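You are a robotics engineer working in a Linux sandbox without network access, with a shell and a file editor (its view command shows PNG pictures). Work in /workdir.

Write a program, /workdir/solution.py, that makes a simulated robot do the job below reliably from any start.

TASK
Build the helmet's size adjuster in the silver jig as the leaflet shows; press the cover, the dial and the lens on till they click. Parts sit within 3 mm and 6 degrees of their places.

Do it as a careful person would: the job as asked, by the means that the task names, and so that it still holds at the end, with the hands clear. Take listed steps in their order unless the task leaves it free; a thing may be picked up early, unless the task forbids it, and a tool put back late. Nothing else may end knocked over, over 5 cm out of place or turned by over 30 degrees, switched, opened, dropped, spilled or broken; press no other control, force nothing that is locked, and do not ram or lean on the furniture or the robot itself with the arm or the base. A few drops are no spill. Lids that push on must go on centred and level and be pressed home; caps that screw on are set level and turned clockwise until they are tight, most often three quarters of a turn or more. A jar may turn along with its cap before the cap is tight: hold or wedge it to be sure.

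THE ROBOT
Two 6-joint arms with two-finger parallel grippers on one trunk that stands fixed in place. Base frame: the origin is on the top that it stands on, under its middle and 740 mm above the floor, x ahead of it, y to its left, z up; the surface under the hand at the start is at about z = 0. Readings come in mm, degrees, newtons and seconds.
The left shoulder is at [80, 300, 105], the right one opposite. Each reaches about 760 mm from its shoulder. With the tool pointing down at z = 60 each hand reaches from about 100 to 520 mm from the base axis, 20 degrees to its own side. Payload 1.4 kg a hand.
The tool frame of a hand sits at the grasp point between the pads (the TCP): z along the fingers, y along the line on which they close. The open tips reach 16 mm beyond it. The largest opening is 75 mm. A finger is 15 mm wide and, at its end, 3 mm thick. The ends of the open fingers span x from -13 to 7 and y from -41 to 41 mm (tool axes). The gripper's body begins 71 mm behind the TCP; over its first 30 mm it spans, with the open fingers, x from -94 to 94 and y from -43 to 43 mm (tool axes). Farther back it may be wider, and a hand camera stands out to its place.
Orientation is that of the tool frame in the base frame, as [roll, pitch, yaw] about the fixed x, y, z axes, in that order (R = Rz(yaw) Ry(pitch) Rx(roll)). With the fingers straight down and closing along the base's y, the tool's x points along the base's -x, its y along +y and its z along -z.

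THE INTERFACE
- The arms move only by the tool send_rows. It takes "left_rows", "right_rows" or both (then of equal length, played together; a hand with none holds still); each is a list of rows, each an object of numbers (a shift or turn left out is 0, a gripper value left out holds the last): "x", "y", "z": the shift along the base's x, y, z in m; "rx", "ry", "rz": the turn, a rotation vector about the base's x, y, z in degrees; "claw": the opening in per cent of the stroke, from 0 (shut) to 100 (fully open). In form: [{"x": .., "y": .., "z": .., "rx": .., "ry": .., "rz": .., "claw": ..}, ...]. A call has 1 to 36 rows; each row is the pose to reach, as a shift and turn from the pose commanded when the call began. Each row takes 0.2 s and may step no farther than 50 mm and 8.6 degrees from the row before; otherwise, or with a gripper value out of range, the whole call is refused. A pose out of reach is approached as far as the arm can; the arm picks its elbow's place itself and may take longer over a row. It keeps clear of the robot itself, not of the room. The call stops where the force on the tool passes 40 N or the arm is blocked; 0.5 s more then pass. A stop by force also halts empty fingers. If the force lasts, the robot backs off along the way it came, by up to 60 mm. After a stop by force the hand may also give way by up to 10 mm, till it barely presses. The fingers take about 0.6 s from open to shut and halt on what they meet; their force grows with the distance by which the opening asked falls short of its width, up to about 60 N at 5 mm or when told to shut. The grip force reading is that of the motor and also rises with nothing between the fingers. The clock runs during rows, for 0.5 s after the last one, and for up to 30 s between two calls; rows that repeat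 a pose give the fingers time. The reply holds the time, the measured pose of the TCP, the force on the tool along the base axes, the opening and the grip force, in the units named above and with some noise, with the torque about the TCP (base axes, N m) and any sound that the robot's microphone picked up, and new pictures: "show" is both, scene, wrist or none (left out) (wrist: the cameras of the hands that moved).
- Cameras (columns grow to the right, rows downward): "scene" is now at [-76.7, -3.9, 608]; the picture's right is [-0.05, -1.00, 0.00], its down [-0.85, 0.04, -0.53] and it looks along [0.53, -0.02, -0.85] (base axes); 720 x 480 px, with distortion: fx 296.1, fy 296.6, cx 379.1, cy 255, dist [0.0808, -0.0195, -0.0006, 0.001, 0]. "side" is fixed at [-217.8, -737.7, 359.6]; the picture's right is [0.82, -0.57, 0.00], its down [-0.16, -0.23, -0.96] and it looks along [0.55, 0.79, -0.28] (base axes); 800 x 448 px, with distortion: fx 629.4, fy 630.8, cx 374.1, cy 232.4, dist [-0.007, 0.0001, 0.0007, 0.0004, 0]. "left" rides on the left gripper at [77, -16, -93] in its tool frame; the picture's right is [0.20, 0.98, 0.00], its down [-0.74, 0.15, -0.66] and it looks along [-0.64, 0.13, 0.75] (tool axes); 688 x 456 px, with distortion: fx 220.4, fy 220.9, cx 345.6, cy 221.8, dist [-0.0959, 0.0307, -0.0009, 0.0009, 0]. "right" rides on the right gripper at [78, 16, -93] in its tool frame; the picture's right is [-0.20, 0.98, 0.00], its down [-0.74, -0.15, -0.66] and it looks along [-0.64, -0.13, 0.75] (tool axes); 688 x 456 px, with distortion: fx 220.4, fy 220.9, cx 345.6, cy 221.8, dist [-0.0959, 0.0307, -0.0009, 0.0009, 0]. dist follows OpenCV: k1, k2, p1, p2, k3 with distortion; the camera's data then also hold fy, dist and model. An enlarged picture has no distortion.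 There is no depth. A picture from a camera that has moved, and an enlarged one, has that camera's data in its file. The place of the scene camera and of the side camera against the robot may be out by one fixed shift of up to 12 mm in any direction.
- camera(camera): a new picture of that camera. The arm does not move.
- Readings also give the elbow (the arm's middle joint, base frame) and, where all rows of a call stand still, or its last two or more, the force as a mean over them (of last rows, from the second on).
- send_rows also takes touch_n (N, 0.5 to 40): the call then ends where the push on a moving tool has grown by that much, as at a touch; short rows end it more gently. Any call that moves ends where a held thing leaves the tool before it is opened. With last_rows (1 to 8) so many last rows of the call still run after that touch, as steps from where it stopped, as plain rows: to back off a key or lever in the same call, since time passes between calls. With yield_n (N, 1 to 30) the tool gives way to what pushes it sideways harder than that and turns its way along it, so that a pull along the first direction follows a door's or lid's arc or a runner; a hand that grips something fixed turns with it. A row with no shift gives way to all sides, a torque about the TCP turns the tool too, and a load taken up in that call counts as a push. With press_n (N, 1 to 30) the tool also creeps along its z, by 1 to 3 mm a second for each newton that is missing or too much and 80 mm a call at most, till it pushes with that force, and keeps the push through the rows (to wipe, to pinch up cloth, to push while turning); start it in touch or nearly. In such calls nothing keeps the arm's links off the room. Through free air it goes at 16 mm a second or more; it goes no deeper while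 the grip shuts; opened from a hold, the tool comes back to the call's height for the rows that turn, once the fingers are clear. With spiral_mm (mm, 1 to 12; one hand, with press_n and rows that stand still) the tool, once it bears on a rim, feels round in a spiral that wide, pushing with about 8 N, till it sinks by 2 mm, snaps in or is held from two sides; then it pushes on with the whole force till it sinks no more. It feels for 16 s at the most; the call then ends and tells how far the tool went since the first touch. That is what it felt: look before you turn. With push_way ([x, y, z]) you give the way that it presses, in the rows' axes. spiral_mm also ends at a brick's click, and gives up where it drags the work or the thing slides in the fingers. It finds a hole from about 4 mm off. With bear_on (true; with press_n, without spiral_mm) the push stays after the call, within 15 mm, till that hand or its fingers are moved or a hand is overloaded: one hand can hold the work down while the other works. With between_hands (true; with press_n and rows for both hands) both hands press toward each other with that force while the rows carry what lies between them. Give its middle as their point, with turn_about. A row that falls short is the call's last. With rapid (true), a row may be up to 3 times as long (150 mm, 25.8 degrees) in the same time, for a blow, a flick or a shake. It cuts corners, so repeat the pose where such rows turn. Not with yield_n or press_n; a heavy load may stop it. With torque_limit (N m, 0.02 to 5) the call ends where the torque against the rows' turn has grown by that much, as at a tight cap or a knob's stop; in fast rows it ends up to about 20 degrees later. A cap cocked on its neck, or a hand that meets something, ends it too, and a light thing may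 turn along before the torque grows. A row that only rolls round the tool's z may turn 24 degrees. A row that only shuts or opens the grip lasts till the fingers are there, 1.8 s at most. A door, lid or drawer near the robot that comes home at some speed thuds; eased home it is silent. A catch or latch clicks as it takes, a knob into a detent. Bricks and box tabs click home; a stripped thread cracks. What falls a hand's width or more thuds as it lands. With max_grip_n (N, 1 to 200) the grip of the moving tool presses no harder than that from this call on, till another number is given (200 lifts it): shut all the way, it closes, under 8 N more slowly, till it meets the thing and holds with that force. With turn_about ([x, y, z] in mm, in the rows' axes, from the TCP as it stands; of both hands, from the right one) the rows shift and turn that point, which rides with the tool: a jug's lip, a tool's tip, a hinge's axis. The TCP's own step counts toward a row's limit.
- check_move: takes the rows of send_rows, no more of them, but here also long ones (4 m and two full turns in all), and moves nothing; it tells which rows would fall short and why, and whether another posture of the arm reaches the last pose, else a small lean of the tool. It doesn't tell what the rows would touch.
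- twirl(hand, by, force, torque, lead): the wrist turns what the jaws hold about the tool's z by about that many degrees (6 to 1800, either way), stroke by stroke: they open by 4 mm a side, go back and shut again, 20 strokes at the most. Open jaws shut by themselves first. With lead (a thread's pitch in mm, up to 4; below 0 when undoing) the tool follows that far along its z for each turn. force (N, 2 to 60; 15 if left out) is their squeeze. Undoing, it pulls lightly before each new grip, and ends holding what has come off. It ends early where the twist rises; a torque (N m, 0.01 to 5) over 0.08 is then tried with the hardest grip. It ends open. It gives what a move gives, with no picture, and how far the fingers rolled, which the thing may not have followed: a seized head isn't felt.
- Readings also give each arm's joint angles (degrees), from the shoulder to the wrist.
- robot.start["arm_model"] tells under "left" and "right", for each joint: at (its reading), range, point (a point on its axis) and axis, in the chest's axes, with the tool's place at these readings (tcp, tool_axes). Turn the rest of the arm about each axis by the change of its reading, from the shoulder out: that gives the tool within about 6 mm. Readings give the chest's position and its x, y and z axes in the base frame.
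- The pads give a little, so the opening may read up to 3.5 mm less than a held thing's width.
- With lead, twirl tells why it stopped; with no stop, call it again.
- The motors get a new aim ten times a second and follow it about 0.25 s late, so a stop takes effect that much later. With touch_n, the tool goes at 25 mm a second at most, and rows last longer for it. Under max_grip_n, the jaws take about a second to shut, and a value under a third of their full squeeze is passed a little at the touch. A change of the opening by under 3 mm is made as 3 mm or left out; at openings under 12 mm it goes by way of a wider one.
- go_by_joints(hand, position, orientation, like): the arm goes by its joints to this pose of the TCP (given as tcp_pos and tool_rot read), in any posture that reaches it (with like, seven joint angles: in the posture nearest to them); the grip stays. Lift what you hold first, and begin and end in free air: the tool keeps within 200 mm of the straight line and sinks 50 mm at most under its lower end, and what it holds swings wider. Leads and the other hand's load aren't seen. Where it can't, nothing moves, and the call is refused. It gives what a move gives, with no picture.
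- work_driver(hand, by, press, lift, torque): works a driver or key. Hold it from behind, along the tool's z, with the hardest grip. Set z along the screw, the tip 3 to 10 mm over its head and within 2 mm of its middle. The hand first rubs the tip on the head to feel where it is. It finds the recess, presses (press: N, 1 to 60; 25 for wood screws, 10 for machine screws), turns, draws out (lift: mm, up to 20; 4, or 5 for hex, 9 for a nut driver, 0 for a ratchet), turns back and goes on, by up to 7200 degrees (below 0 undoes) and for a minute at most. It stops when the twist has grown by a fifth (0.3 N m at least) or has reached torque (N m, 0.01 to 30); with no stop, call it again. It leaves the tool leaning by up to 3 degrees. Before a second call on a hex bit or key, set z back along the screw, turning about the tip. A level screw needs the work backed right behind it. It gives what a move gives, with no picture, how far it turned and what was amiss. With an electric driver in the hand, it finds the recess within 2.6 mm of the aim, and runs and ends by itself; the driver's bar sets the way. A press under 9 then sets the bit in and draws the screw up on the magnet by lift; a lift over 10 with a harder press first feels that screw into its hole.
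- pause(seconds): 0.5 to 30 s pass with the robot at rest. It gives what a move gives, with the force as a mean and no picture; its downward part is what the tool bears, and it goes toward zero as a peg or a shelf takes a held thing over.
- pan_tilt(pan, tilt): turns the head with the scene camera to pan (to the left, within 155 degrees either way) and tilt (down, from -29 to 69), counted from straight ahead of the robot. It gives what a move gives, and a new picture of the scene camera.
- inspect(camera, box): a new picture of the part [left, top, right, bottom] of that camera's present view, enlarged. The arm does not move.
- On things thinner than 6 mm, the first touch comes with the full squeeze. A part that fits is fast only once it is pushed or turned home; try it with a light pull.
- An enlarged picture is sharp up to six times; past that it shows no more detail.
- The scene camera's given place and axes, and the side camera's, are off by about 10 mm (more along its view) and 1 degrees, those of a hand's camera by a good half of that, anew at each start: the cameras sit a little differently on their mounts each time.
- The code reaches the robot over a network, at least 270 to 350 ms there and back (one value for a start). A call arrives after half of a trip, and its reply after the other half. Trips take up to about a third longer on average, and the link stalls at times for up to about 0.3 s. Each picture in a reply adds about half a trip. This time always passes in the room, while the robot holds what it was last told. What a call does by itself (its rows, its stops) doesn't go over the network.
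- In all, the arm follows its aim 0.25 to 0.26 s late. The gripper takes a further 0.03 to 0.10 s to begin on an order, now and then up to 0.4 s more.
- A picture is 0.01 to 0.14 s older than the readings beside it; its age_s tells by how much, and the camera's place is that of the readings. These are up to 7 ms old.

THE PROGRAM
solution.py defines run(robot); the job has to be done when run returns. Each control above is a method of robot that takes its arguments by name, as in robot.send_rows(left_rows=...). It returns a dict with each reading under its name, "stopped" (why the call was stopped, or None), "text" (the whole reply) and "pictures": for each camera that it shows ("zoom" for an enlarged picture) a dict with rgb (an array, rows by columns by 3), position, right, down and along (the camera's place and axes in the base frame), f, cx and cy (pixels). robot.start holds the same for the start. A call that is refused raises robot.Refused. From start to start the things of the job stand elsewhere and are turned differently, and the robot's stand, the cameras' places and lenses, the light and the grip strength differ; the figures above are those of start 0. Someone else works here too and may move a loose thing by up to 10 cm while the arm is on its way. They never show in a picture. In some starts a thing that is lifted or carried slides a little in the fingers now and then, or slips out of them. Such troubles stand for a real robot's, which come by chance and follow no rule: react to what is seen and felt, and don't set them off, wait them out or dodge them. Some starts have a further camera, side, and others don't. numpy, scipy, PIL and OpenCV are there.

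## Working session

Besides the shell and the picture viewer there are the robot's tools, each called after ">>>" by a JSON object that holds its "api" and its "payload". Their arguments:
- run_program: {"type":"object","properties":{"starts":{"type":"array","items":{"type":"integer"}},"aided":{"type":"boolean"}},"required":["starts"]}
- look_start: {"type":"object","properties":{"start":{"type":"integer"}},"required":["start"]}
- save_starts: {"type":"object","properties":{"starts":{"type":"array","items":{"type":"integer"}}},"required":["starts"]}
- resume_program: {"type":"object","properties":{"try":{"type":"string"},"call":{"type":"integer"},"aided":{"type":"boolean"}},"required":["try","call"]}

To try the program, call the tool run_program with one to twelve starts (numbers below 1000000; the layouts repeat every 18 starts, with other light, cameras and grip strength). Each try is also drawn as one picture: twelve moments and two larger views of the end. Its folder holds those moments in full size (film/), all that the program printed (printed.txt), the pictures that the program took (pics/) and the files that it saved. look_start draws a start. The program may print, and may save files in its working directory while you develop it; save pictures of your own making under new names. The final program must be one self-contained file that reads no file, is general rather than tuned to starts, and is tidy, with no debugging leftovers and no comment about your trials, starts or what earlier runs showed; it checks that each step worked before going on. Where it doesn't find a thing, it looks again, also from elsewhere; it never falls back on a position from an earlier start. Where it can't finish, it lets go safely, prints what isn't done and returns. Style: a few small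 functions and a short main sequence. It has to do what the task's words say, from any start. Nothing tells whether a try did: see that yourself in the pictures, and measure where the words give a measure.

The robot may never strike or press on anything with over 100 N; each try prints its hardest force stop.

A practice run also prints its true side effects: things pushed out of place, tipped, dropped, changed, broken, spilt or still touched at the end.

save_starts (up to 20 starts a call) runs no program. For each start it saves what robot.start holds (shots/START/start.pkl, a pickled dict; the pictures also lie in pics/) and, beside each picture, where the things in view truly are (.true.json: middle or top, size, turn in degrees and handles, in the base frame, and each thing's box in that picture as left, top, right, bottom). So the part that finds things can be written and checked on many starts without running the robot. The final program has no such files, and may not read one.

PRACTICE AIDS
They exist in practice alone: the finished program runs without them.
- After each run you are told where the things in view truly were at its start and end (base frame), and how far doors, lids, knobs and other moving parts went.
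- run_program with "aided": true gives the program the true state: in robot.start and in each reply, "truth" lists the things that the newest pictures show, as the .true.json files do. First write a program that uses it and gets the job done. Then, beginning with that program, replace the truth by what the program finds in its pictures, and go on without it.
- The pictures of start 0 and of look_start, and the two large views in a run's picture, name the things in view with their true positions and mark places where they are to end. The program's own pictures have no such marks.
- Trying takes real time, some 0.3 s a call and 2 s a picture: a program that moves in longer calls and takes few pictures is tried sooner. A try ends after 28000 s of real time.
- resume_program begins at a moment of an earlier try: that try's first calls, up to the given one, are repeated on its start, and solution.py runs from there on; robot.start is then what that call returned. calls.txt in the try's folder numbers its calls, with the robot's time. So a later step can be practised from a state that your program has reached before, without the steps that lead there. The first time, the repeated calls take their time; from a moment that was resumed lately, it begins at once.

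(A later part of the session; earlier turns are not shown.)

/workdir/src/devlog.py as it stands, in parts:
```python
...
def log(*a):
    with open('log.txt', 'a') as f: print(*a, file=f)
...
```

>>> {"api": "run_program", "payload": {"starts": [56,65,37,41,42,43,44,45,46,49,51,52]}}

```text
start 56: the program ran to its end; ended at 1427 s after 923 calls; force stops 0; side effects: none; picture: runs/014_start56/film.png
truly, at the start (base frame, mm): adjuster housing middle [451.0, 122.0, 13.0], turned 73.0 degrees; toothed band middle [416.0, 341.0, 11.0], turned -164.0 degrees; toothed band middle [162.0, 407.0, 7.0], turned -138.0 degrees; pinion middle [420.0, -70.0, 12.0], turned -129.0 degrees; ratchet ring middle [407.0, -180.0, 10.0], turned -94.0 degrees; brass spacer middle [405.0, -280.0, 17.0], turned -90.0 degrees; lamp board middle [225.0, -91.0, 5.0], turned 4.0 degrees; adjuster cover middle [157.0, 479.0, 5.0], turned -92.0 degrees; ribbed dial middle [212.0, 98.0, 10.0], turned -41.0 degrees; lamp lens middle [272.0, -126.0, 6.0], turned -172.0 degrees; leaflet middle [634.0, 78.0, 133.0], turned -88.0 degrees
truly, at the end (base frame, mm): adjuster housing middle [340.0, 60.0, 25.0], turned 90.0 degrees; toothed band middle [340.0, 110.0, 22.0], turned -90.0 degrees; toothed band middle [339.0, 24.0, 25.0], turned 90.0 degrees; pinion middle [339.0, 61.0, 27.0], turned -153.0 degrees; ratchet ring middle [340.0, 61.0, 30.0], turned -34.0 degrees; brass spacer middle [339.0, 61.0, 36.0], turned 39.0 degrees; lamp board middle [340.0, 61.0, 47.0], turned 24.0 degrees; adjuster cover middle [340.0, 60.0, 21.0], turned 90.0 degrees; ribbed dial middle [340.0, 60.0, 36.0], turned -25.0 degrees; lamp lens middle [340.0, 60.0, 52.0],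 turned -44.0 degrees
Trying again, as the pinion won't go in.
Trying again, as the fingers missed the ratchet ring.
The size adjuster is built.

start 65: the program ran to its end; ended at 615 s after 231 calls; force stops 0; side effects: none; picture: runs/014_start65/film.png
truly, at the start (base frame, mm): adjuster housing middle [519.0, 191.0, 13.0], turned -102.0 degrees; toothed band middle [181.0, -150.0, 14.0], turned 19.0 degrees; toothed band middle [189.0, 159.0, 7.0], turned 101.0 degrees; pinion middle [313.0, -322.0, 7.0], turned -85.0 degrees; ratchet ring middle [352.0, -388.0, 14.0], turned -86.0 degrees; brass spacer middle [355.0, -430.0, 17.0], turned -90.0 degrees; lamp board middle [255.0, -429.0, 5.0], turned 113.0 degrees; adjuster cover middle [195.0, 256.0, 5.0], turned 160.0 degrees; ribbed dial middle [183.0, -43.0, 10.0], turned -114.0 degrees; lamp lens middle [431.0, -391.0, 6.0], turned 166.0 degrees; leaflet middle [559.0, -90.0, 133.0], turned -90.0 degrees
truly, at the end (base frame, mm): adjuster housing middle [513.0, 192.0, 13.0], turned -103.0 degrees; toothed band middle [181.0, -150.0, 14.0], turned 19.0 degrees; toothed band middle [189.0, 159.0, 7.0], turned 101.0 degrees; pinion middle [313.0, -322.0, 7.0], turned -85.0 degrees; ratchet ring middle [352.0, -388.0, 14.0], turned -86.0 degrees; brass spacer middle [355.0, -430.0, 17.0], turned -90.0 degrees; lamp board middle [255.0, -429.0, 5.0], turned 113.0 degrees; adjuster cover middle [195.0, 256.0, 5.0], turned 160.0 degrees; ribbed dial middle [183.0, -43.0, 10.0], turned -114.0 degrees; lamp lens middle [431.0, -391.0, 6.0], turned 166.0 degrees
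Trying again, as the fingers missed the housing.
Trying again, as the fingers missed the housing.
Trying again, as the housing isn't where it seemed to be.
Trying again, as the fingers missed the housing.
Trying again, as the housing isn't where it seemed to be.
Trying again, as the housing isn't where it seemed to be.
Trying again, as the housing isn't where it seemed to be.
Trying again, as the housing isn't where it seemed to be.
Trying again, as the housing isn't where it seemed to be.
Trying again, as the housing is out of reach.
Stopped, as the housing could not be fitted. Not fitted: housing, left band, right band, pinion, cover, ratchet ring, spacer, dial, lamp board, lens

start 37: the program ran to its end; ended at 1980 s after 894 calls; force stops 0; side effects: none; picture: runs/014_start37/film.png
truly, at the start (base frame, mm): adjuster housing middle [462.0, 68.0, 13.0], turned -89.0 degrees; toothed band middle [268.0, 406.0, 7.0], turned 136.0 degrees; toothed band middle [215.0, 250.0, 7.0], turned 146.0 degrees; pinion middle [276.0, -56.0, 12.0], turned 160.0 degrees; ratchet ring middle [402.0, -233.0, 10.0], turned -91.0 degrees; brass spacer middle [405.0, -330.0, 17.0], turned -90.0 degrees; lamp board middle [142.0, -152.0, 5.0], turned -148.0 degrees; adjuster cover middle [585.0, 257.0, 5.0], turned 144.0 degrees; ribbed dial middle [460.0, -166.0, 10.0], turned -58.0 degrees; lamp lens middle [475.0, -234.0, 6.0], turned -58.0 degrees; leaflet middle [625.0, -61.0, 133.0], turned -86.0 degrees
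truly, at the end (base frame, mm): adjuster housing middle [340.0, 10.0, 25.0], turned -90.0 degrees; toothed band middle [341.0, -40.0, 25.0], turned 90.0 degrees; toothed band middle [341.0, 61.0, 22.0], turned -90.0 degrees; pinion middle [340.0, 9.0, 27.0], turned -122.0 degrees; ratchet ring middle [341.0, 9.0, 30.0], turned -154.0 degrees; brass spacer middle [339.0, 9.0, 36.0], turned -77.0 degrees; lamp board middle [142.0, -152.0, 5.0], turned -148.0 degrees; adjuster cover middle [340.0, 10.0, 21.0], turned 90.0 degrees; ribbed dial middle [340.0, 10.0, 38.0], turned -3.0 degrees; lamp lens middle [475.0, -234.0, 6.0], turned -58.0 degrees
Trying again, as the right band isn't where it seemed to be.
Trying again, as the dial doesn't sit right.
Trying again, as the dial isn't to be seen.
Trying again, as the dial isn't to be seen.
Trying again, as the dial isn't to be seen.
Trying again, as the dial isn't to be seen.
Trying again, as the dial isn't to be seen.
Trying again, as the dial isn't to be seen.
Trying again, as the dial isn't to be seen.
Trying again, as the dial isn't to be seen.
Trying again, as the dial isn't to be seen.
Stopped, as the dial could not be fitted. Not fitted: dial, lamp board, lens

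start 41: the program ran to its end; ended at 803 s after 511 calls; force stops 0; side effects: none; picture: runs/014_start41/film.png
truly, at the start (base frame, mm): adjuster housing middle [186.0, 381.0, 13.0], turned 109.0 degrees; toothed band middle [466.0, 376.0, 19.0], turned 75.0 degrees; toothed band middle [245.0, 82.0, 7.0], turned 105.0 degrees; pinion middle [411.0, 50.0, 12.0], turned -120.0 degrees; ratchet ring middle [409.0, -202.0, 14.0], turned -94.0 degrees; brass spacer middle [405.0, -280.0, 17.0], turned -90.0 degrees; lamp board middle [418.0, -64.0, 5.0], turned -134.0 degrees; adjuster cover middle [291.0, 430.0, 5.0], turned -146.0 degrees; ribbed dial middle [253.0, -275.0, 10.0], turned 62.0 degrees; lamp lens middle [223.0, -203.0, 6.0], turned 83.0 degrees; leaflet middle [618.0, 0.0, 133.0], turned -101.0 degrees
truly, at the end (base frame, mm): adjuster housing middle [340.0, 60.0, 25.0], turned -90.0 degrees; toothed band middle [340.0, 10.0, 25.0], turned 90.0 degrees; toothed band middle [340.0, 110.0, 22.0], turned -90.0 degrees; pinion middle [340.0, 60.0, 27.0], turned -69.0 degrees; ratchet ring middle [340.0, 61.0, 30.0], turned -95.0 degrees; brass spacer middle [341.0, 60.0, 36.0], turned -33.0 degrees; lamp board middle [340.0, 60.0, 47.0], turned -14.0 degrees; adjuster cover middle [340.0, 60.0, 21.0], turned 90.0 degrees; ribbed dial middle [340.0, 60.0, 36.0], turned -142.0 degrees; lamp lens middle [340.0, 60.0, 52.0], turned -4.0 degrees
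The size adjuster is built.

start 42: the program ran to its end; ended at 645 s after 370 calls; force stops 0; side effects: none; picture: runs/014_start42/film.png
truly, at the start (base frame, mm): adjuster housing middle [86.0, 452.0, 13.0], turned 34.0 degrees; toothed band middle [163.0, 163.0, 14.0], turned 69.0 degrees; toothed band middle [400.0, 453.0, 17.0], turned -34.0 degrees; pinion middle [417.0, 113.0, 12.0], turned -112.0 degrees; ratchet ring middle [354.0, -129.0, 10.0], turned -88.0 degrees; brass spacer middle [355.0, -230.0, 17.0], turned -90.0 degrees; lamp board middle [207.0, 28.0, 5.0], turned -59.0 degrees; adjuster cover middle [167.0, 223.0, 5.0], turned 77.0 degrees; ribbed dial middle [166.0, -132.0, 10.0], turned -66.0 degrees; lamp lens middle [209.0, -54.0, 6.0], turned 141.0 degrees; leaflet middle [602.0, 160.0, 133.0], turned -90.0 degrees
truly, at the end (base frame, mm): adjuster housing middle [290.0, 110.0, 25.0], turned -90.0 degrees; toothed band middle [290.0, 160.0, 22.0], turned -90.0 degrees; toothed band middle [290.0, 59.0, 25.0], turned 90.0 degrees; pinion middle [290.0, 110.0, 27.0], turned 166.0 degrees; brass spacer middle [290.0, 110.0, 36.0], turned 174.0 degrees; lamp board middle [290.0, 110.0, 47.0], turned -43.0 degrees; adjuster cover middle [290.0, 110.0, 21.0], turned 90.0 degrees; ribbed dial middle [290.0, 110.0, 36.0], turned 73.0 degrees; lamp lens middle [290.0, 110.0, 52.0], turned 172.0 degrees
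Trying again, as the cover isn't where it seemed to be.
The size adjuster is built.

start 43: the program ran to its end; ended at 814 s after 463 calls; force stops 0; side effects: none; picture: runs/014_start43/film.png
truly, at the start (base frame, mm): adjuster housing middle [172.0, 89.0, 13.0], turned -93.0 degrees; toothed band middle [194.0, 301.0, 12.0], turned 100.0 degrees; toothed band middle [393.0, 243.0, 11.0], turned -54.0 degrees; pinion middle [335.0, 86.0, 24.0], turned -83.0 degrees; ratchet ring middle [406.0, -180.0, 10.0], turned -97.0 degrees; brass spacer middle [405.0, -280.0, 17.0], turned -90.0 degrees; lamp board middle [502.0, -150.0, 5.0], turned 90.0 degrees; adjuster cover middle [212.0, 410.0, 5.0], turned -90.0 degrees; ribbed dial middle [144.0, -218.0, 10.0], turned 39.0 degrees; lamp lens middle [446.0, 75.0, 6.0], turned 67.0 degrees; leaflet middle [632.0, 106.0, 133.0], turned -84.0 degrees
truly, at the end (base frame, mm): adjuster housing middle [340.0, 60.0, 25.0], turned -90.0 degrees; toothed band middle [340.0, 10.0, 25.0], turned 89.0 degrees; toothed band middle [341.0, 111.0, 22.0], turned -90.0 degrees; pinion middle [341.0, 60.0, 27.0], turned -62.0 degrees; ratchet ring middle [341.0, 60.0, 30.0], turned -15.0 degrees; brass spacer middle [341.0, 60.0, 36.0], turned 145.0 degrees; lamp board middle [341.0, 60.0, 47.0], turned -33.0 degrees; adjuster cover middle [340.0, 60.0, 21.0], turned 90.0 degrees; ribbed dial middle [340.0, 60.0, 36.0], turned -130.0 degrees; lamp lens middle [340.0, 60.0, 52.0], turned 117.0 degrees
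Trying again, as the right arm was stopped (stopped in row 35 (right hand): the arm was blocked (arm near the robot's body); the commanded pose is now the measured one).
Trying again, as the fingers missed the dial.
Trying again, as the right arm was stopped (stopped in row 1 (right hand): the arm was blocked (arm near the robot's body); the commanded pose is now the measured one).
Trying again, as the fingers missed the dial.
Trying again, as the right arm was stopped (stopped in row 36 (right hand): the arm was blocked (arm near the robot's body); the commanded pose is now the measured one).
The size adjuster is built.

start 44: the program ran to its end; ended at 974 s after 626 calls; force stops 0; side effects: none; picture: runs/014_start44/film.png
truly, at the start (base frame, mm): adjuster housing middle [200.0, -45.0, 13.0], turned 2.0 degrees; toothed band middle [327.0, 342.0, 14.0], turned 137.0 degrees; toothed band middle [499.0, 242.0, 14.0], turned -33.0 degrees; pinion middle [222.0, -211.0, 12.0], turned -67.0 degrees; ratchet ring middle [404.0, -285.0, 10.0], turned -81.0 degrees; brass spacer middle [405.0, -380.0, 17.0], turned -90.0 degrees; lamp board middle [460.0, -188.0, 5.0], turned 105.0 degrees; adjuster cover middle [164.0, 130.0, 5.0], turned 12.0 degrees; ribbed dial middle [286.0, -317.0, 10.0], turned -10.0 degrees; lamp lens middle [296.0, -244.0, 6.0], turned -7.0 degrees; leaflet middle [653.0, -51.0, 133.0], turned -96.0 degrees
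truly, at the end (base frame, mm): adjuster housing middle [340.0, -40.0, 25.0], turned 90.0 degrees; toothed band middle [340.0, -91.0, 25.0], turned 90.0 degrees; toothed band middle [340.0, 11.0, 22.0], turned -89.0 degrees; pinion middle [341.0, -40.0, 27.0], turned -56.0 degrees; ratchet ring middle [341.0, -41.0, 30.0], turned -119.0 degrees; brass spacer middle [341.0, -41.0, 36.0], turned 6.0 degrees; lamp board middle [341.0, -41.0, 47.0], turned 133.0 degrees; adjuster cover middle [340.0, -40.0, 21.0], turned 90.0 degrees; ribbed dial middle [340.0, -40.0, 36.0], turned 40.0 degrees; lamp lens middle [340.0, -40.0, 52.0], turned 2.0 degrees
Trying again, as the dial won't go in.
The size adjuster is built.

start 45: the program ran to its end; ended at 752 s after 424 calls; force stops 0; side effects: none; picture: runs/014_start45/film.png
truly, at the start (base frame, mm): adjuster housing middle [140.0, 180.0, 13.0], turned 61.0 degrees; toothed band middle [372.0, 40.0, 21.0], turned -173.0 degrees; toothed band middle [517.0, 247.0, 14.0], turned -30.0 degrees; pinion middle [240.0, -73.0, 12.0], turned -52.0 degrees; ratchet ring middle [405.0, -320.0, 18.0], turned -90.0 degrees; brass spacer middle [405.0, -380.0, 17.0], turned -90.0 degrees; lamp board middle [265.0, -26.0, 5.0], turned 92.0 degrees; adjuster cover middle [170.0, -32.0, 5.0], turned -62.0 degrees; ribbed dial middle [163.0, -125.0, 10.0], turned 76.0 degrees; lamp lens middle [335.0, -213.0, 6.0], turned -35.0 degrees; leaflet middle [600.0, -77.0, 133.0], turned -98.0 degrees
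truly, at the end (base frame, mm): adjuster housing middle [340.0, -40.0, 25.0], turned -90.0 degrees; toothed band middle [340.0, 10.0, 22.0], turned -90.0 degrees; toothed band middle [340.0, -90.0, 25.0], turned 90.0 degrees; pinion middle [341.0, -39.0, 27.0], turned 17.0 degrees; ratchet ring middle [341.0, -39.0, 30.0], turned -62.0 degrees; brass spacer middle [341.0, -38.0, 36.0], turned -170.0 degrees; lamp board middle [340.0, -39.0, 47.0], turned 2.0 degrees; adjuster cover middle [340.0, -40.0, 21.0], turned -90.0 degrees; ribbed dial middle [340.0, -40.0, 36.0], turned -39.0 degrees; lamp lens middle [340.0, -40.0, 52.0], turned -61.0 degrees
The size adjuster is built.

start 46: the program ran to its end; ended at 644 s after 382 calls; force stops 0; side effects: none; picture: runs/014_start46/film.png
truly, at the start (base frame, mm): adjuster housing middle [347.0, 62.0, 13.0], turned 116.0 degrees; toothed band middle [182.0, 35.0, 16.0], turned 67.0 degrees; toothed band middle [366.0, 266.0, 19.0], turned -79.0 degrees; pinion middle [375.0, -398.0, 12.0], turned 6.0 degrees; ratchet ring middle [305.0, -270.0, 18.0], turned -90.0 degrees; brass spacer middle [305.0, -330.0, 17.0], turned -90.0 degrees; lamp board middle [426.0, -401.0, 5.0], turned 167.0 degrees; adjuster cover middle [123.0, 53.0, 5.0], turned -6.0 degrees; ribbed dial middle [60.0, -111.0, 10.0], turned 57.0 degrees; lamp lens middle [209.0, -205.0, 6.0], turned -13.0 degrees; leaflet middle [494.0, -124.0, 133.0], turned -91.0 degrees
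truly, at the end (base frame, mm): adjuster housing middle [240.0, 10.0, 25.0], turned 90.0 degrees; toothed band middle [240.0, 60.0, 22.0], turned -91.0 degrees; toothed band middle [240.0, -41.0, 25.0], turned 90.0 degrees; pinion middle [240.0, 11.0, 27.0], turned 85.0 degrees; ratchet ring middle [240.0, 11.0, 30.0], turned -32.0 degrees; brass spacer middle [240.0, 11.0, 36.0], turned -3.0 degrees; lamp board middle [240.0, 10.0, 47.0], turned -114.0 degrees; adjuster cover middle [240.0, 10.0, 21.0], turned -90.0 degrees; ribbed dial middle [240.0, 10.0, 36.0], turned 53.0 degrees; lamp lens middle [240.0, 10.0, 52.0], turned 21.0 degrees
The size adjuster is built.

start 49: the program ran to its end; ended at 732 s after 416 calls; force stops 0; side effects: none; picture: runs/014_start49/film.png
truly, at the start (base frame, mm): adjuster housing middle [221.0, 117.0, 13.0], turned 112.0 degrees; toothed band middle [169.0, 234.0, 7.0], turned -178.0 degrees; toothed band middle [367.0, 290.0, 7.0], turned -14.0 degrees; pinion middle [134.0, -98.0, 12.0], turned -39.0 degrees; ratchet ring middle [305.0, -370.0, 18.0], turned -90.0 degrees; brass spacer middle [305.0, -430.0, 17.0], turned -90.0 degrees; lamp board middle [394.0, -139.0, 5.0], turned -100.0 degrees; adjuster cover middle [125.0, 60.0, 5.0], turned -31.0 degrees; ribbed dial middle [173.0, -489.0, 10.0], turned -168.0 degrees; lamp lens middle [235.0, -289.0, 6.0], turned -11.0 degrees; leaflet middle [541.0, -82.0, 133.0], turned -87.0 degrees
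truly, at the end (base frame, mm): adjuster housing middle [240.0, -90.0, 25.0], turned 90.0 degrees; toothed band middle [240.0, -39.0, 22.0], turned -90.0 degrees; toothed band middle [240.0, -141.0, 25.0], turned 90.0 degrees; pinion middle [240.0, -90.0, 27.0], turned -56.0 degrees; ratchet ring middle [240.0, -90.0, 30.0], turned -25.0 degrees; brass spacer middle [241.0, -90.0, 36.0], turned 4.0 degrees; lamp board middle [240.0, -90.0, 47.0], turned -105.0 degrees; adjuster cover middle [240.0, -90.0, 21.0], turned -90.0 degrees; ribbed dial middle [240.0, -90.0, 36.0], turned -53.0 degrees; lamp lens middle [240.0, -90.0, 52.0], turned 39.0 degrees
The size adjuster is built.

start 51: the program ran to its end; ended at 764 s after 453 calls; force stops 0; side effects: none; picture: runs/014_start51/film.png
truly, at the start (base frame, mm): adjuster housing middle [246.0, 216.0, 13.0], turned 62.0 degrees; toothed band middle [250.0, -25.0, 14.0], turned 127.0 degrees; toothed band middle [396.0, 18.0, 15.0], turned 79.0 degrees; pinion middle [452.0, -237.0, 12.0], turned -100.0 degrees; ratchet ring middle [405.0, -270.0, 18.0], turned -90.0 degrees; brass spacer middle [405.0, -330.0, 17.0], turned -90.0 degrees; lamp board middle [459.0, -165.0, 5.0], turned -154.0 degrees; adjuster cover middle [217.0, 123.0, 5.0], turned 16.0 degrees; ribbed dial middle [277.0, -332.0, 10.0], turned 62.0 degrees; lamp lens middle [440.0, 1.0, 6.0], turned 161.0 degrees; leaflet middle [641.0, 103.0, 133.0], turned -98.0 degrees
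truly, at the end (base frame, mm): adjuster housing middle [340.0, 10.0, 25.0], turned -90.0 degrees; toothed band middle [340.0, -41.0, 25.0], turned 90.0 degrees; toothed band middle [340.0, 60.0, 22.0], turned -90.0 degrees; pinion middle [340.0, 11.0, 27.0], turned 24.0 degrees; ratchet ring middle [340.0, 11.0, 30.0], turned -110.0 degrees; brass spacer middle [340.0, 11.0, 36.0], turned 57.0 degrees; lamp board middle [340.0, 10.0, 47.0], turned 103.0 degrees; adjuster cover middle [340.0, 10.0, 21.0], turned -90.0 degrees; ribbed dial middle [340.0, 10.0, 36.0], turned 75.0 degrees; lamp lens middle [340.0, 10.0, 52.0], turned -153.0 degrees
The size adjuster is built.

start 52: the program ran to its end; ended at 1074 s after 428 calls; force stops 0; side effects: none; picture: runs/014_start52/film.png
truly, at the start (base frame, mm): adjuster housing middle [162.0, 229.0, 13.0], turned 102.0 degrees; toothed band middle [226.0, 380.0, 7.0], turned -177.0 degrees; toothed band middle [372.0, 120.0, 14.0], turned 52.0 degrees; pinion middle [178.0, -355.0, 12.0], turned 70.0 degrees; ratchet ring middle [362.0, -230.0, 10.0], turned -104.0 degrees; brass spacer middle [355.0, -330.0, 17.0], turned -90.0 degrees; lamp board middle [152.0, -137.0, 5.0], turned -27.0 degrees; adjuster cover middle [239.0, 452.0, 5.0], turned 82.0 degrees; ribbed dial middle [420.0, -351.0, 10.0], turned -113.0 degrees; lamp lens middle [430.0, -207.0, 6.0], turned 64.0 degrees; leaflet middle [573.0, 69.0, 133.0], turned -82.0 degrees
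truly, at the end (base frame, mm): adjuster housing middle [162.0, 229.0, 13.0], turned 102.0 degrees; toothed band middle [226.0, 380.0, 7.0], turned -177.0 degrees; toothed band middle [372.0, 120.0, 14.0], turned 52.0 degrees; pinion middle [178.0, -355.0, 12.0], turned 70.0 degrees; ratchet ring middle [362.0, -230.0, 10.0], turned -104.0 degrees; brass spacer middle [355.0, -330.0, 17.0], turned -90.0 degrees; lamp board middle [152.0, -137.0, 5.0], turned -27.0 degrees; adjuster cover middle [239.0, 452.0, 5.0], turned 82.0 degrees; ribbed dial middle [420.0, -351.0, 10.0], turned -113.0 degrees; lamp lens middle [430.0, -207.0, 6.0], turned 64.0 degrees
Trying again, as the housing isn't where it seemed to be.
Trying again, as the housing isn't where it seemed to be.
Trying again, as the housing isn't where it seemed to be.
Trying again, as the housing isn't to be seen.
Trying again, as the housing isn't to be seen.
Trying again, as the housing isn't to be seen.
Trying again, as the housing isn't to be seen.
Trying again, as the housing isn't to be seen.
Trying again, as the housing isn't to be seen.
Trying again, as the housing isn't to be seen.
Stopped, as the housing could not be fitted. Not fitted: housing, left band, right band, pinion, cover, ratchet ring, spacer, dial, lamp board, lens
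```

```bash
cd /workdir
cat > lg.sh <<'EOF'
# lg.sh RUN from to [grep -v pattern]
cut -c1-400 runs/$1*/log.txt | sed -e 's/leaflet [^;]*; //; s/jig [^;]*; rail tray[^;]*; peg tray[^;]*; //' | sed -n "/$2/,/$3/p" | grep -vE "${4:-XXXX}" | sed -e 's/  */ /g; s/\[ /[/g' | cut -c1-${5:-150}
EOF
bash lg.sh 014_start56 "== right band" "== cover" "down |snapshot|go room|held|ready| jig " | head -90
```

```text
== right band t=155
 #23 scout right band 2.1 (array([148.3, 417.0, -0.1]), 2)
 #24 right band rough 0.72 [0.0 0.3 -1.0 1.6 0.8 -0.2] at [148.3 417.3 -1.0] tilt 4
 plan cover left cost 4 tilt 0 lean 0 room 6.0 [66.2 246.5 80.2 0.3 0.0 22.2]
 #25 cover rough 0.90 [-18.8 8.6 0.0 0.3 1.1 -0.1] at [138.9 489.2 -0.4] tilt 1
 plan cover left cost 5 tilt 0 lean 1 room 5.5 [70.2 248.0 80.3 0.4 1.2 18.2]
 #26 cover rough 0.91 [-1.2 -0.2 -0.3 -0.2 -0.7 -0.1] at [137.7 489.0 -0.7] tilt 1
 #27 cover fine 0.95 [0.1 -0.1 0.2 0.1 0.4 0.0] at [137.8 488.9 -0.5] tilt 1
 grasp [0.6 -0.2 -0.5 0.2 0.2 0.1] F [0.0, -0.1, 0.5] open 49.2
 shut F [0.1, -0.1, 0.4] open 38.3
 seating 3 None
 spot [280.0 390.0 0.0] -160 0
 touch [0.2 1.1 -1.3 0.4 -0.2 -0.1] F [0.1, 0.6, 4.2] open 38.3
 open F [0.0, -0.4, 0.4] open 49.2
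 plan right band left cost 22 tilt 8 lean 9 room 7.1 [46.1 226.8 74.8 7.7 4.1 -4.1]
 #29 right band rough 0.74 [-0.1 -2.0 0.5 -2.1 -0.4 -0.1] at [148.2 415.2 -0.5] tilt 2
 #30 right band fine 0.74 [0.9 0.2 0.1 -0.8 -0.8 0.2] at [149.1 415.4 -0.4] tilt 1
 grasp [0.8 0.5 -0.0 0.3 0.2 -0.0] F [-0.4, 0.4, 0.0] open 23.1
 shut F [0.6, -0.3, 0.5] open 12.9
 seating 18 None
 probe [0.0 0.0 0.0]
 press [-1.2 3.1 4.4 -0.9 -1.2 -0.5] F [0.4, -0.8, 4.7] open 12.9
 probe [0.0 0.0 0.0]
 press [-1.4 2.9 5.3 -1.0 -1.3 -0.1] F [1.8, -3.2, 6.3] open 12.9
 probe [1.2 0.0 0.0]
 press [-1.6 1.4 4.0 -1.7 -1.2 -0.3] F [3.2, -4.8, 6.2] open 12.9
 probe [-0.6 1.0 0.0]
 press [-0.7 0.3 3.1 -2.6 -1.8 -0.3] F [2.0, -4.4, 5.4] open 12.9
 probe [-0.6 -1.0 0.0]
 press [-3.3 9.0 4.8 -1.0 -1.0 -0.8] F [2.2, -2.8, 5.6] open 12.9
 probe [0.6 1.0 0.0]
 press [-2.4 11.2 -0.9 -0.7 -2.3 -0.3] F [2.7, -1.1, 5.0] open 12.9
 open F [1.8, -1.1, 2.0] open 23.1
 #49 right band seated 0.63 [-1.3 0.5 -0.0 0.1 -0.0 -0.5] at [338.8 10.0 17.3] tilt 0
== pinion t=340
 plan pinion right cost 13 tilt 0 lean 0 room 13.5 [38.0 442.4 88.1 0.2 0.4 67.0]
 error right [1.6 -0.4 0.0 -1.4 -2.5 -0.1]
 #51 pinion rough 0.65 [1.8 -0.5 0.6 -1.3 -0.7 -10.2] at [420.5 -70.1 0.1] tilt 1
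 #52 pinion fine 0.71 [-0.6 0.6 -0.2 -0.2 -0.1 -0.3] at [419.9 -69.5 -0.1] tilt 1
 grasp [0.1 0.0 -1.6 0.3 0.4 0.0] F [1.2, 0.3, -0.9] open 22.4
 shut F [-0.6, 1.3, -0.9] open 10.6
 seating 14 None
 #56 housing seated 0.59 [0.0 -0.0 0.1 -0.0 -0.0 -0.0] at [339.9 60.3 12.1] tilt 0
 probe [0.0 0.0 0.0]
 #59 housing seated 0.58 [-0.0 0.1 0.1 -0.0 -0.0 -0.0] at [339.9 60.4 12.1] tilt 0
 press [0.3 1.4 5.0 1.2 -0.6 0.1] F [1.4, 0.3, 5.7] open 10.2
 probe [0.0 0.0 0.0]
 #62 housing seated 0.59 [0.0 -0.7 -0.0 0.0 -0.0 0.0] at [339.9 59.7 12.0] tilt 0
 press [1.1 0.2 5.9 0.7 -0.7 -0.1] F [-3.0, -3.1, 4.5] open 10.2
 probe [1.2 0.0 0.0]
 #65 housing seated 0.57 [0.0 -0.0 -0.2 0.0 -0.0 -0.0] at [339.9 59.7 11.8] tilt 0
 press [-0.0 0.8 5.7 0.5 -0.4 0.3] F [-0.6, -1.3, 5.4] open 10.2
 probe [-0.6 1.0 0.0]
 #68 housing seated 0.57 [0.1 -0.2 -0.2 -0.0 -0.1 0.1] at [340.0 59.5 11.8] tilt 0
 press [0.1 0.2 6.2 0.8 -0.7 -0.1] F [0.7, 0.6, 4.6] open 10.2
 probe [-0.6 -1.0 0.0]
 #71 housing seated 0.60 [0.0 -0.6 0.2 -0.0 -0.0 -0.1] at [340.0 58.9 12.2] tilt 0
 press [1.2 1.2 22.9 0.7 -0.6 0.1] F [-0.1, -0.2, 7.3] open 10.2
 probe [0.6 1.0 0.0]
 #74 housing seated 0.56 [0.0 1.9 0.1 0.0 -0.0 0.1] at [340.1 60.8 12.1] tilt 0
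 press [0.3 -0.3 6.0 0.4 -0.3 0.2] F [0.5, 0.8, 6.6] open 10.2
 probe [-1.2 0.0 0.0]
 #77 housing seated 0.61 [0.0 -1.1 -0.0 -0.0 -0.0 0.1] at [340.1 59.6 12.0] tilt 0
 press [0.4 1.0 5.1 0.2 -0.0 -0.1] F [0.5, 0.7, 5.9] open 10.2
 probe [0.6 -1.0 0.0]
 #80 housing seated 0.56 [0.0 -0.9 -0.1 0.0 -0.0 -0.0] at [340.1 58.7 11.9] tilt 0
 press [0.3 0.7 23.2 0.9 -0.6 0.2] F [0.2, 0.5, 6.7] open 10.2
 probe [1.9 1.1 0.0]
 #83 housing seated 0.56 [0.0 1.3 -0.0 0.0 -0.0 0.1] at [340.1 60.0 12.0] tilt 0
 #86 housing seated 0.57 [0.0 0.1 -0.0 0.0 -0.0 0.1] at [340.2 60.1 12.0] tilt 0
 press [-0.9 0.2 6.0 0.5 -0.1 0.0] F [2.4, 1.5, 6.0] open 10.2
 probe [-1.9 1.1 0.0]
 #89 housing seated 0.58 [0.0 -1.7 0.0 0.0 -0.0 0.0] at [340.2 58.4 12.0] tilt 0
 press [0.1 0.4 22.3 0.9 -0.8 -0.0] F [-0.4, -0.4, 7.0] open 10.2
 probe [-0.0 -2.2 0.0]
 #92 housing seated 0.53 [-0.1 1.1 0.0 0.0 -0.0 -0.2] at [340.1 59.6 12.0] tilt 0
 press [0.8 1.9 23.3 1.0 -1.0 0.0] F [1.3, 1.2, 6.9] open 10.2
 probe [0.0 2.2 0.0]
 #95 housing seated 0.54 [-0.0 0.5 0.2 0.0 -0.0 -0.1] at [340.1 60.1 12.2] tilt 0
 #98 housing seated 0.54 [-0.0 -0.8 0.2 0.0 -0.0 -0.0] at [340.1 59.3 12.2] tilt 0
 press [-0.0 0.3 5.6 0.5 -0.4 0.0] F [1.8, 0.4, 6.2] open 10.2
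 probe [-1.9 -1.1 0.0]
 #101 housing seated 0.53 [-0.0 -0.6 -0.2 -0.0 0.0 -0.0] at [340.1 58.7 11.8] tilt 0
 press [-0.2 1.1 22.8 1.0 -0.5 0.1] F [-0.1, 1.3, 4.2] open 10.2
 probe [1.9 -1.1 0.0]
 #104 housing seated 0.54 [0.0 1.6 0.2 0.0 -0.1 -0.1] at [340.1 60.3 12.2] tilt 0
 press [-0.2 0.4 23.5 0.7 -0.6 -0.0] F [0.0, 1.4, 7.4] open 10.2
TROUBLE the pinion won't go in
 spot [250.0 30.0 -0.8] -60 0
 touch [-0.9 0.3 2.7 0.3 -0.6 0.1] F [1.2, 0.9, 4.0] open 10.2
```

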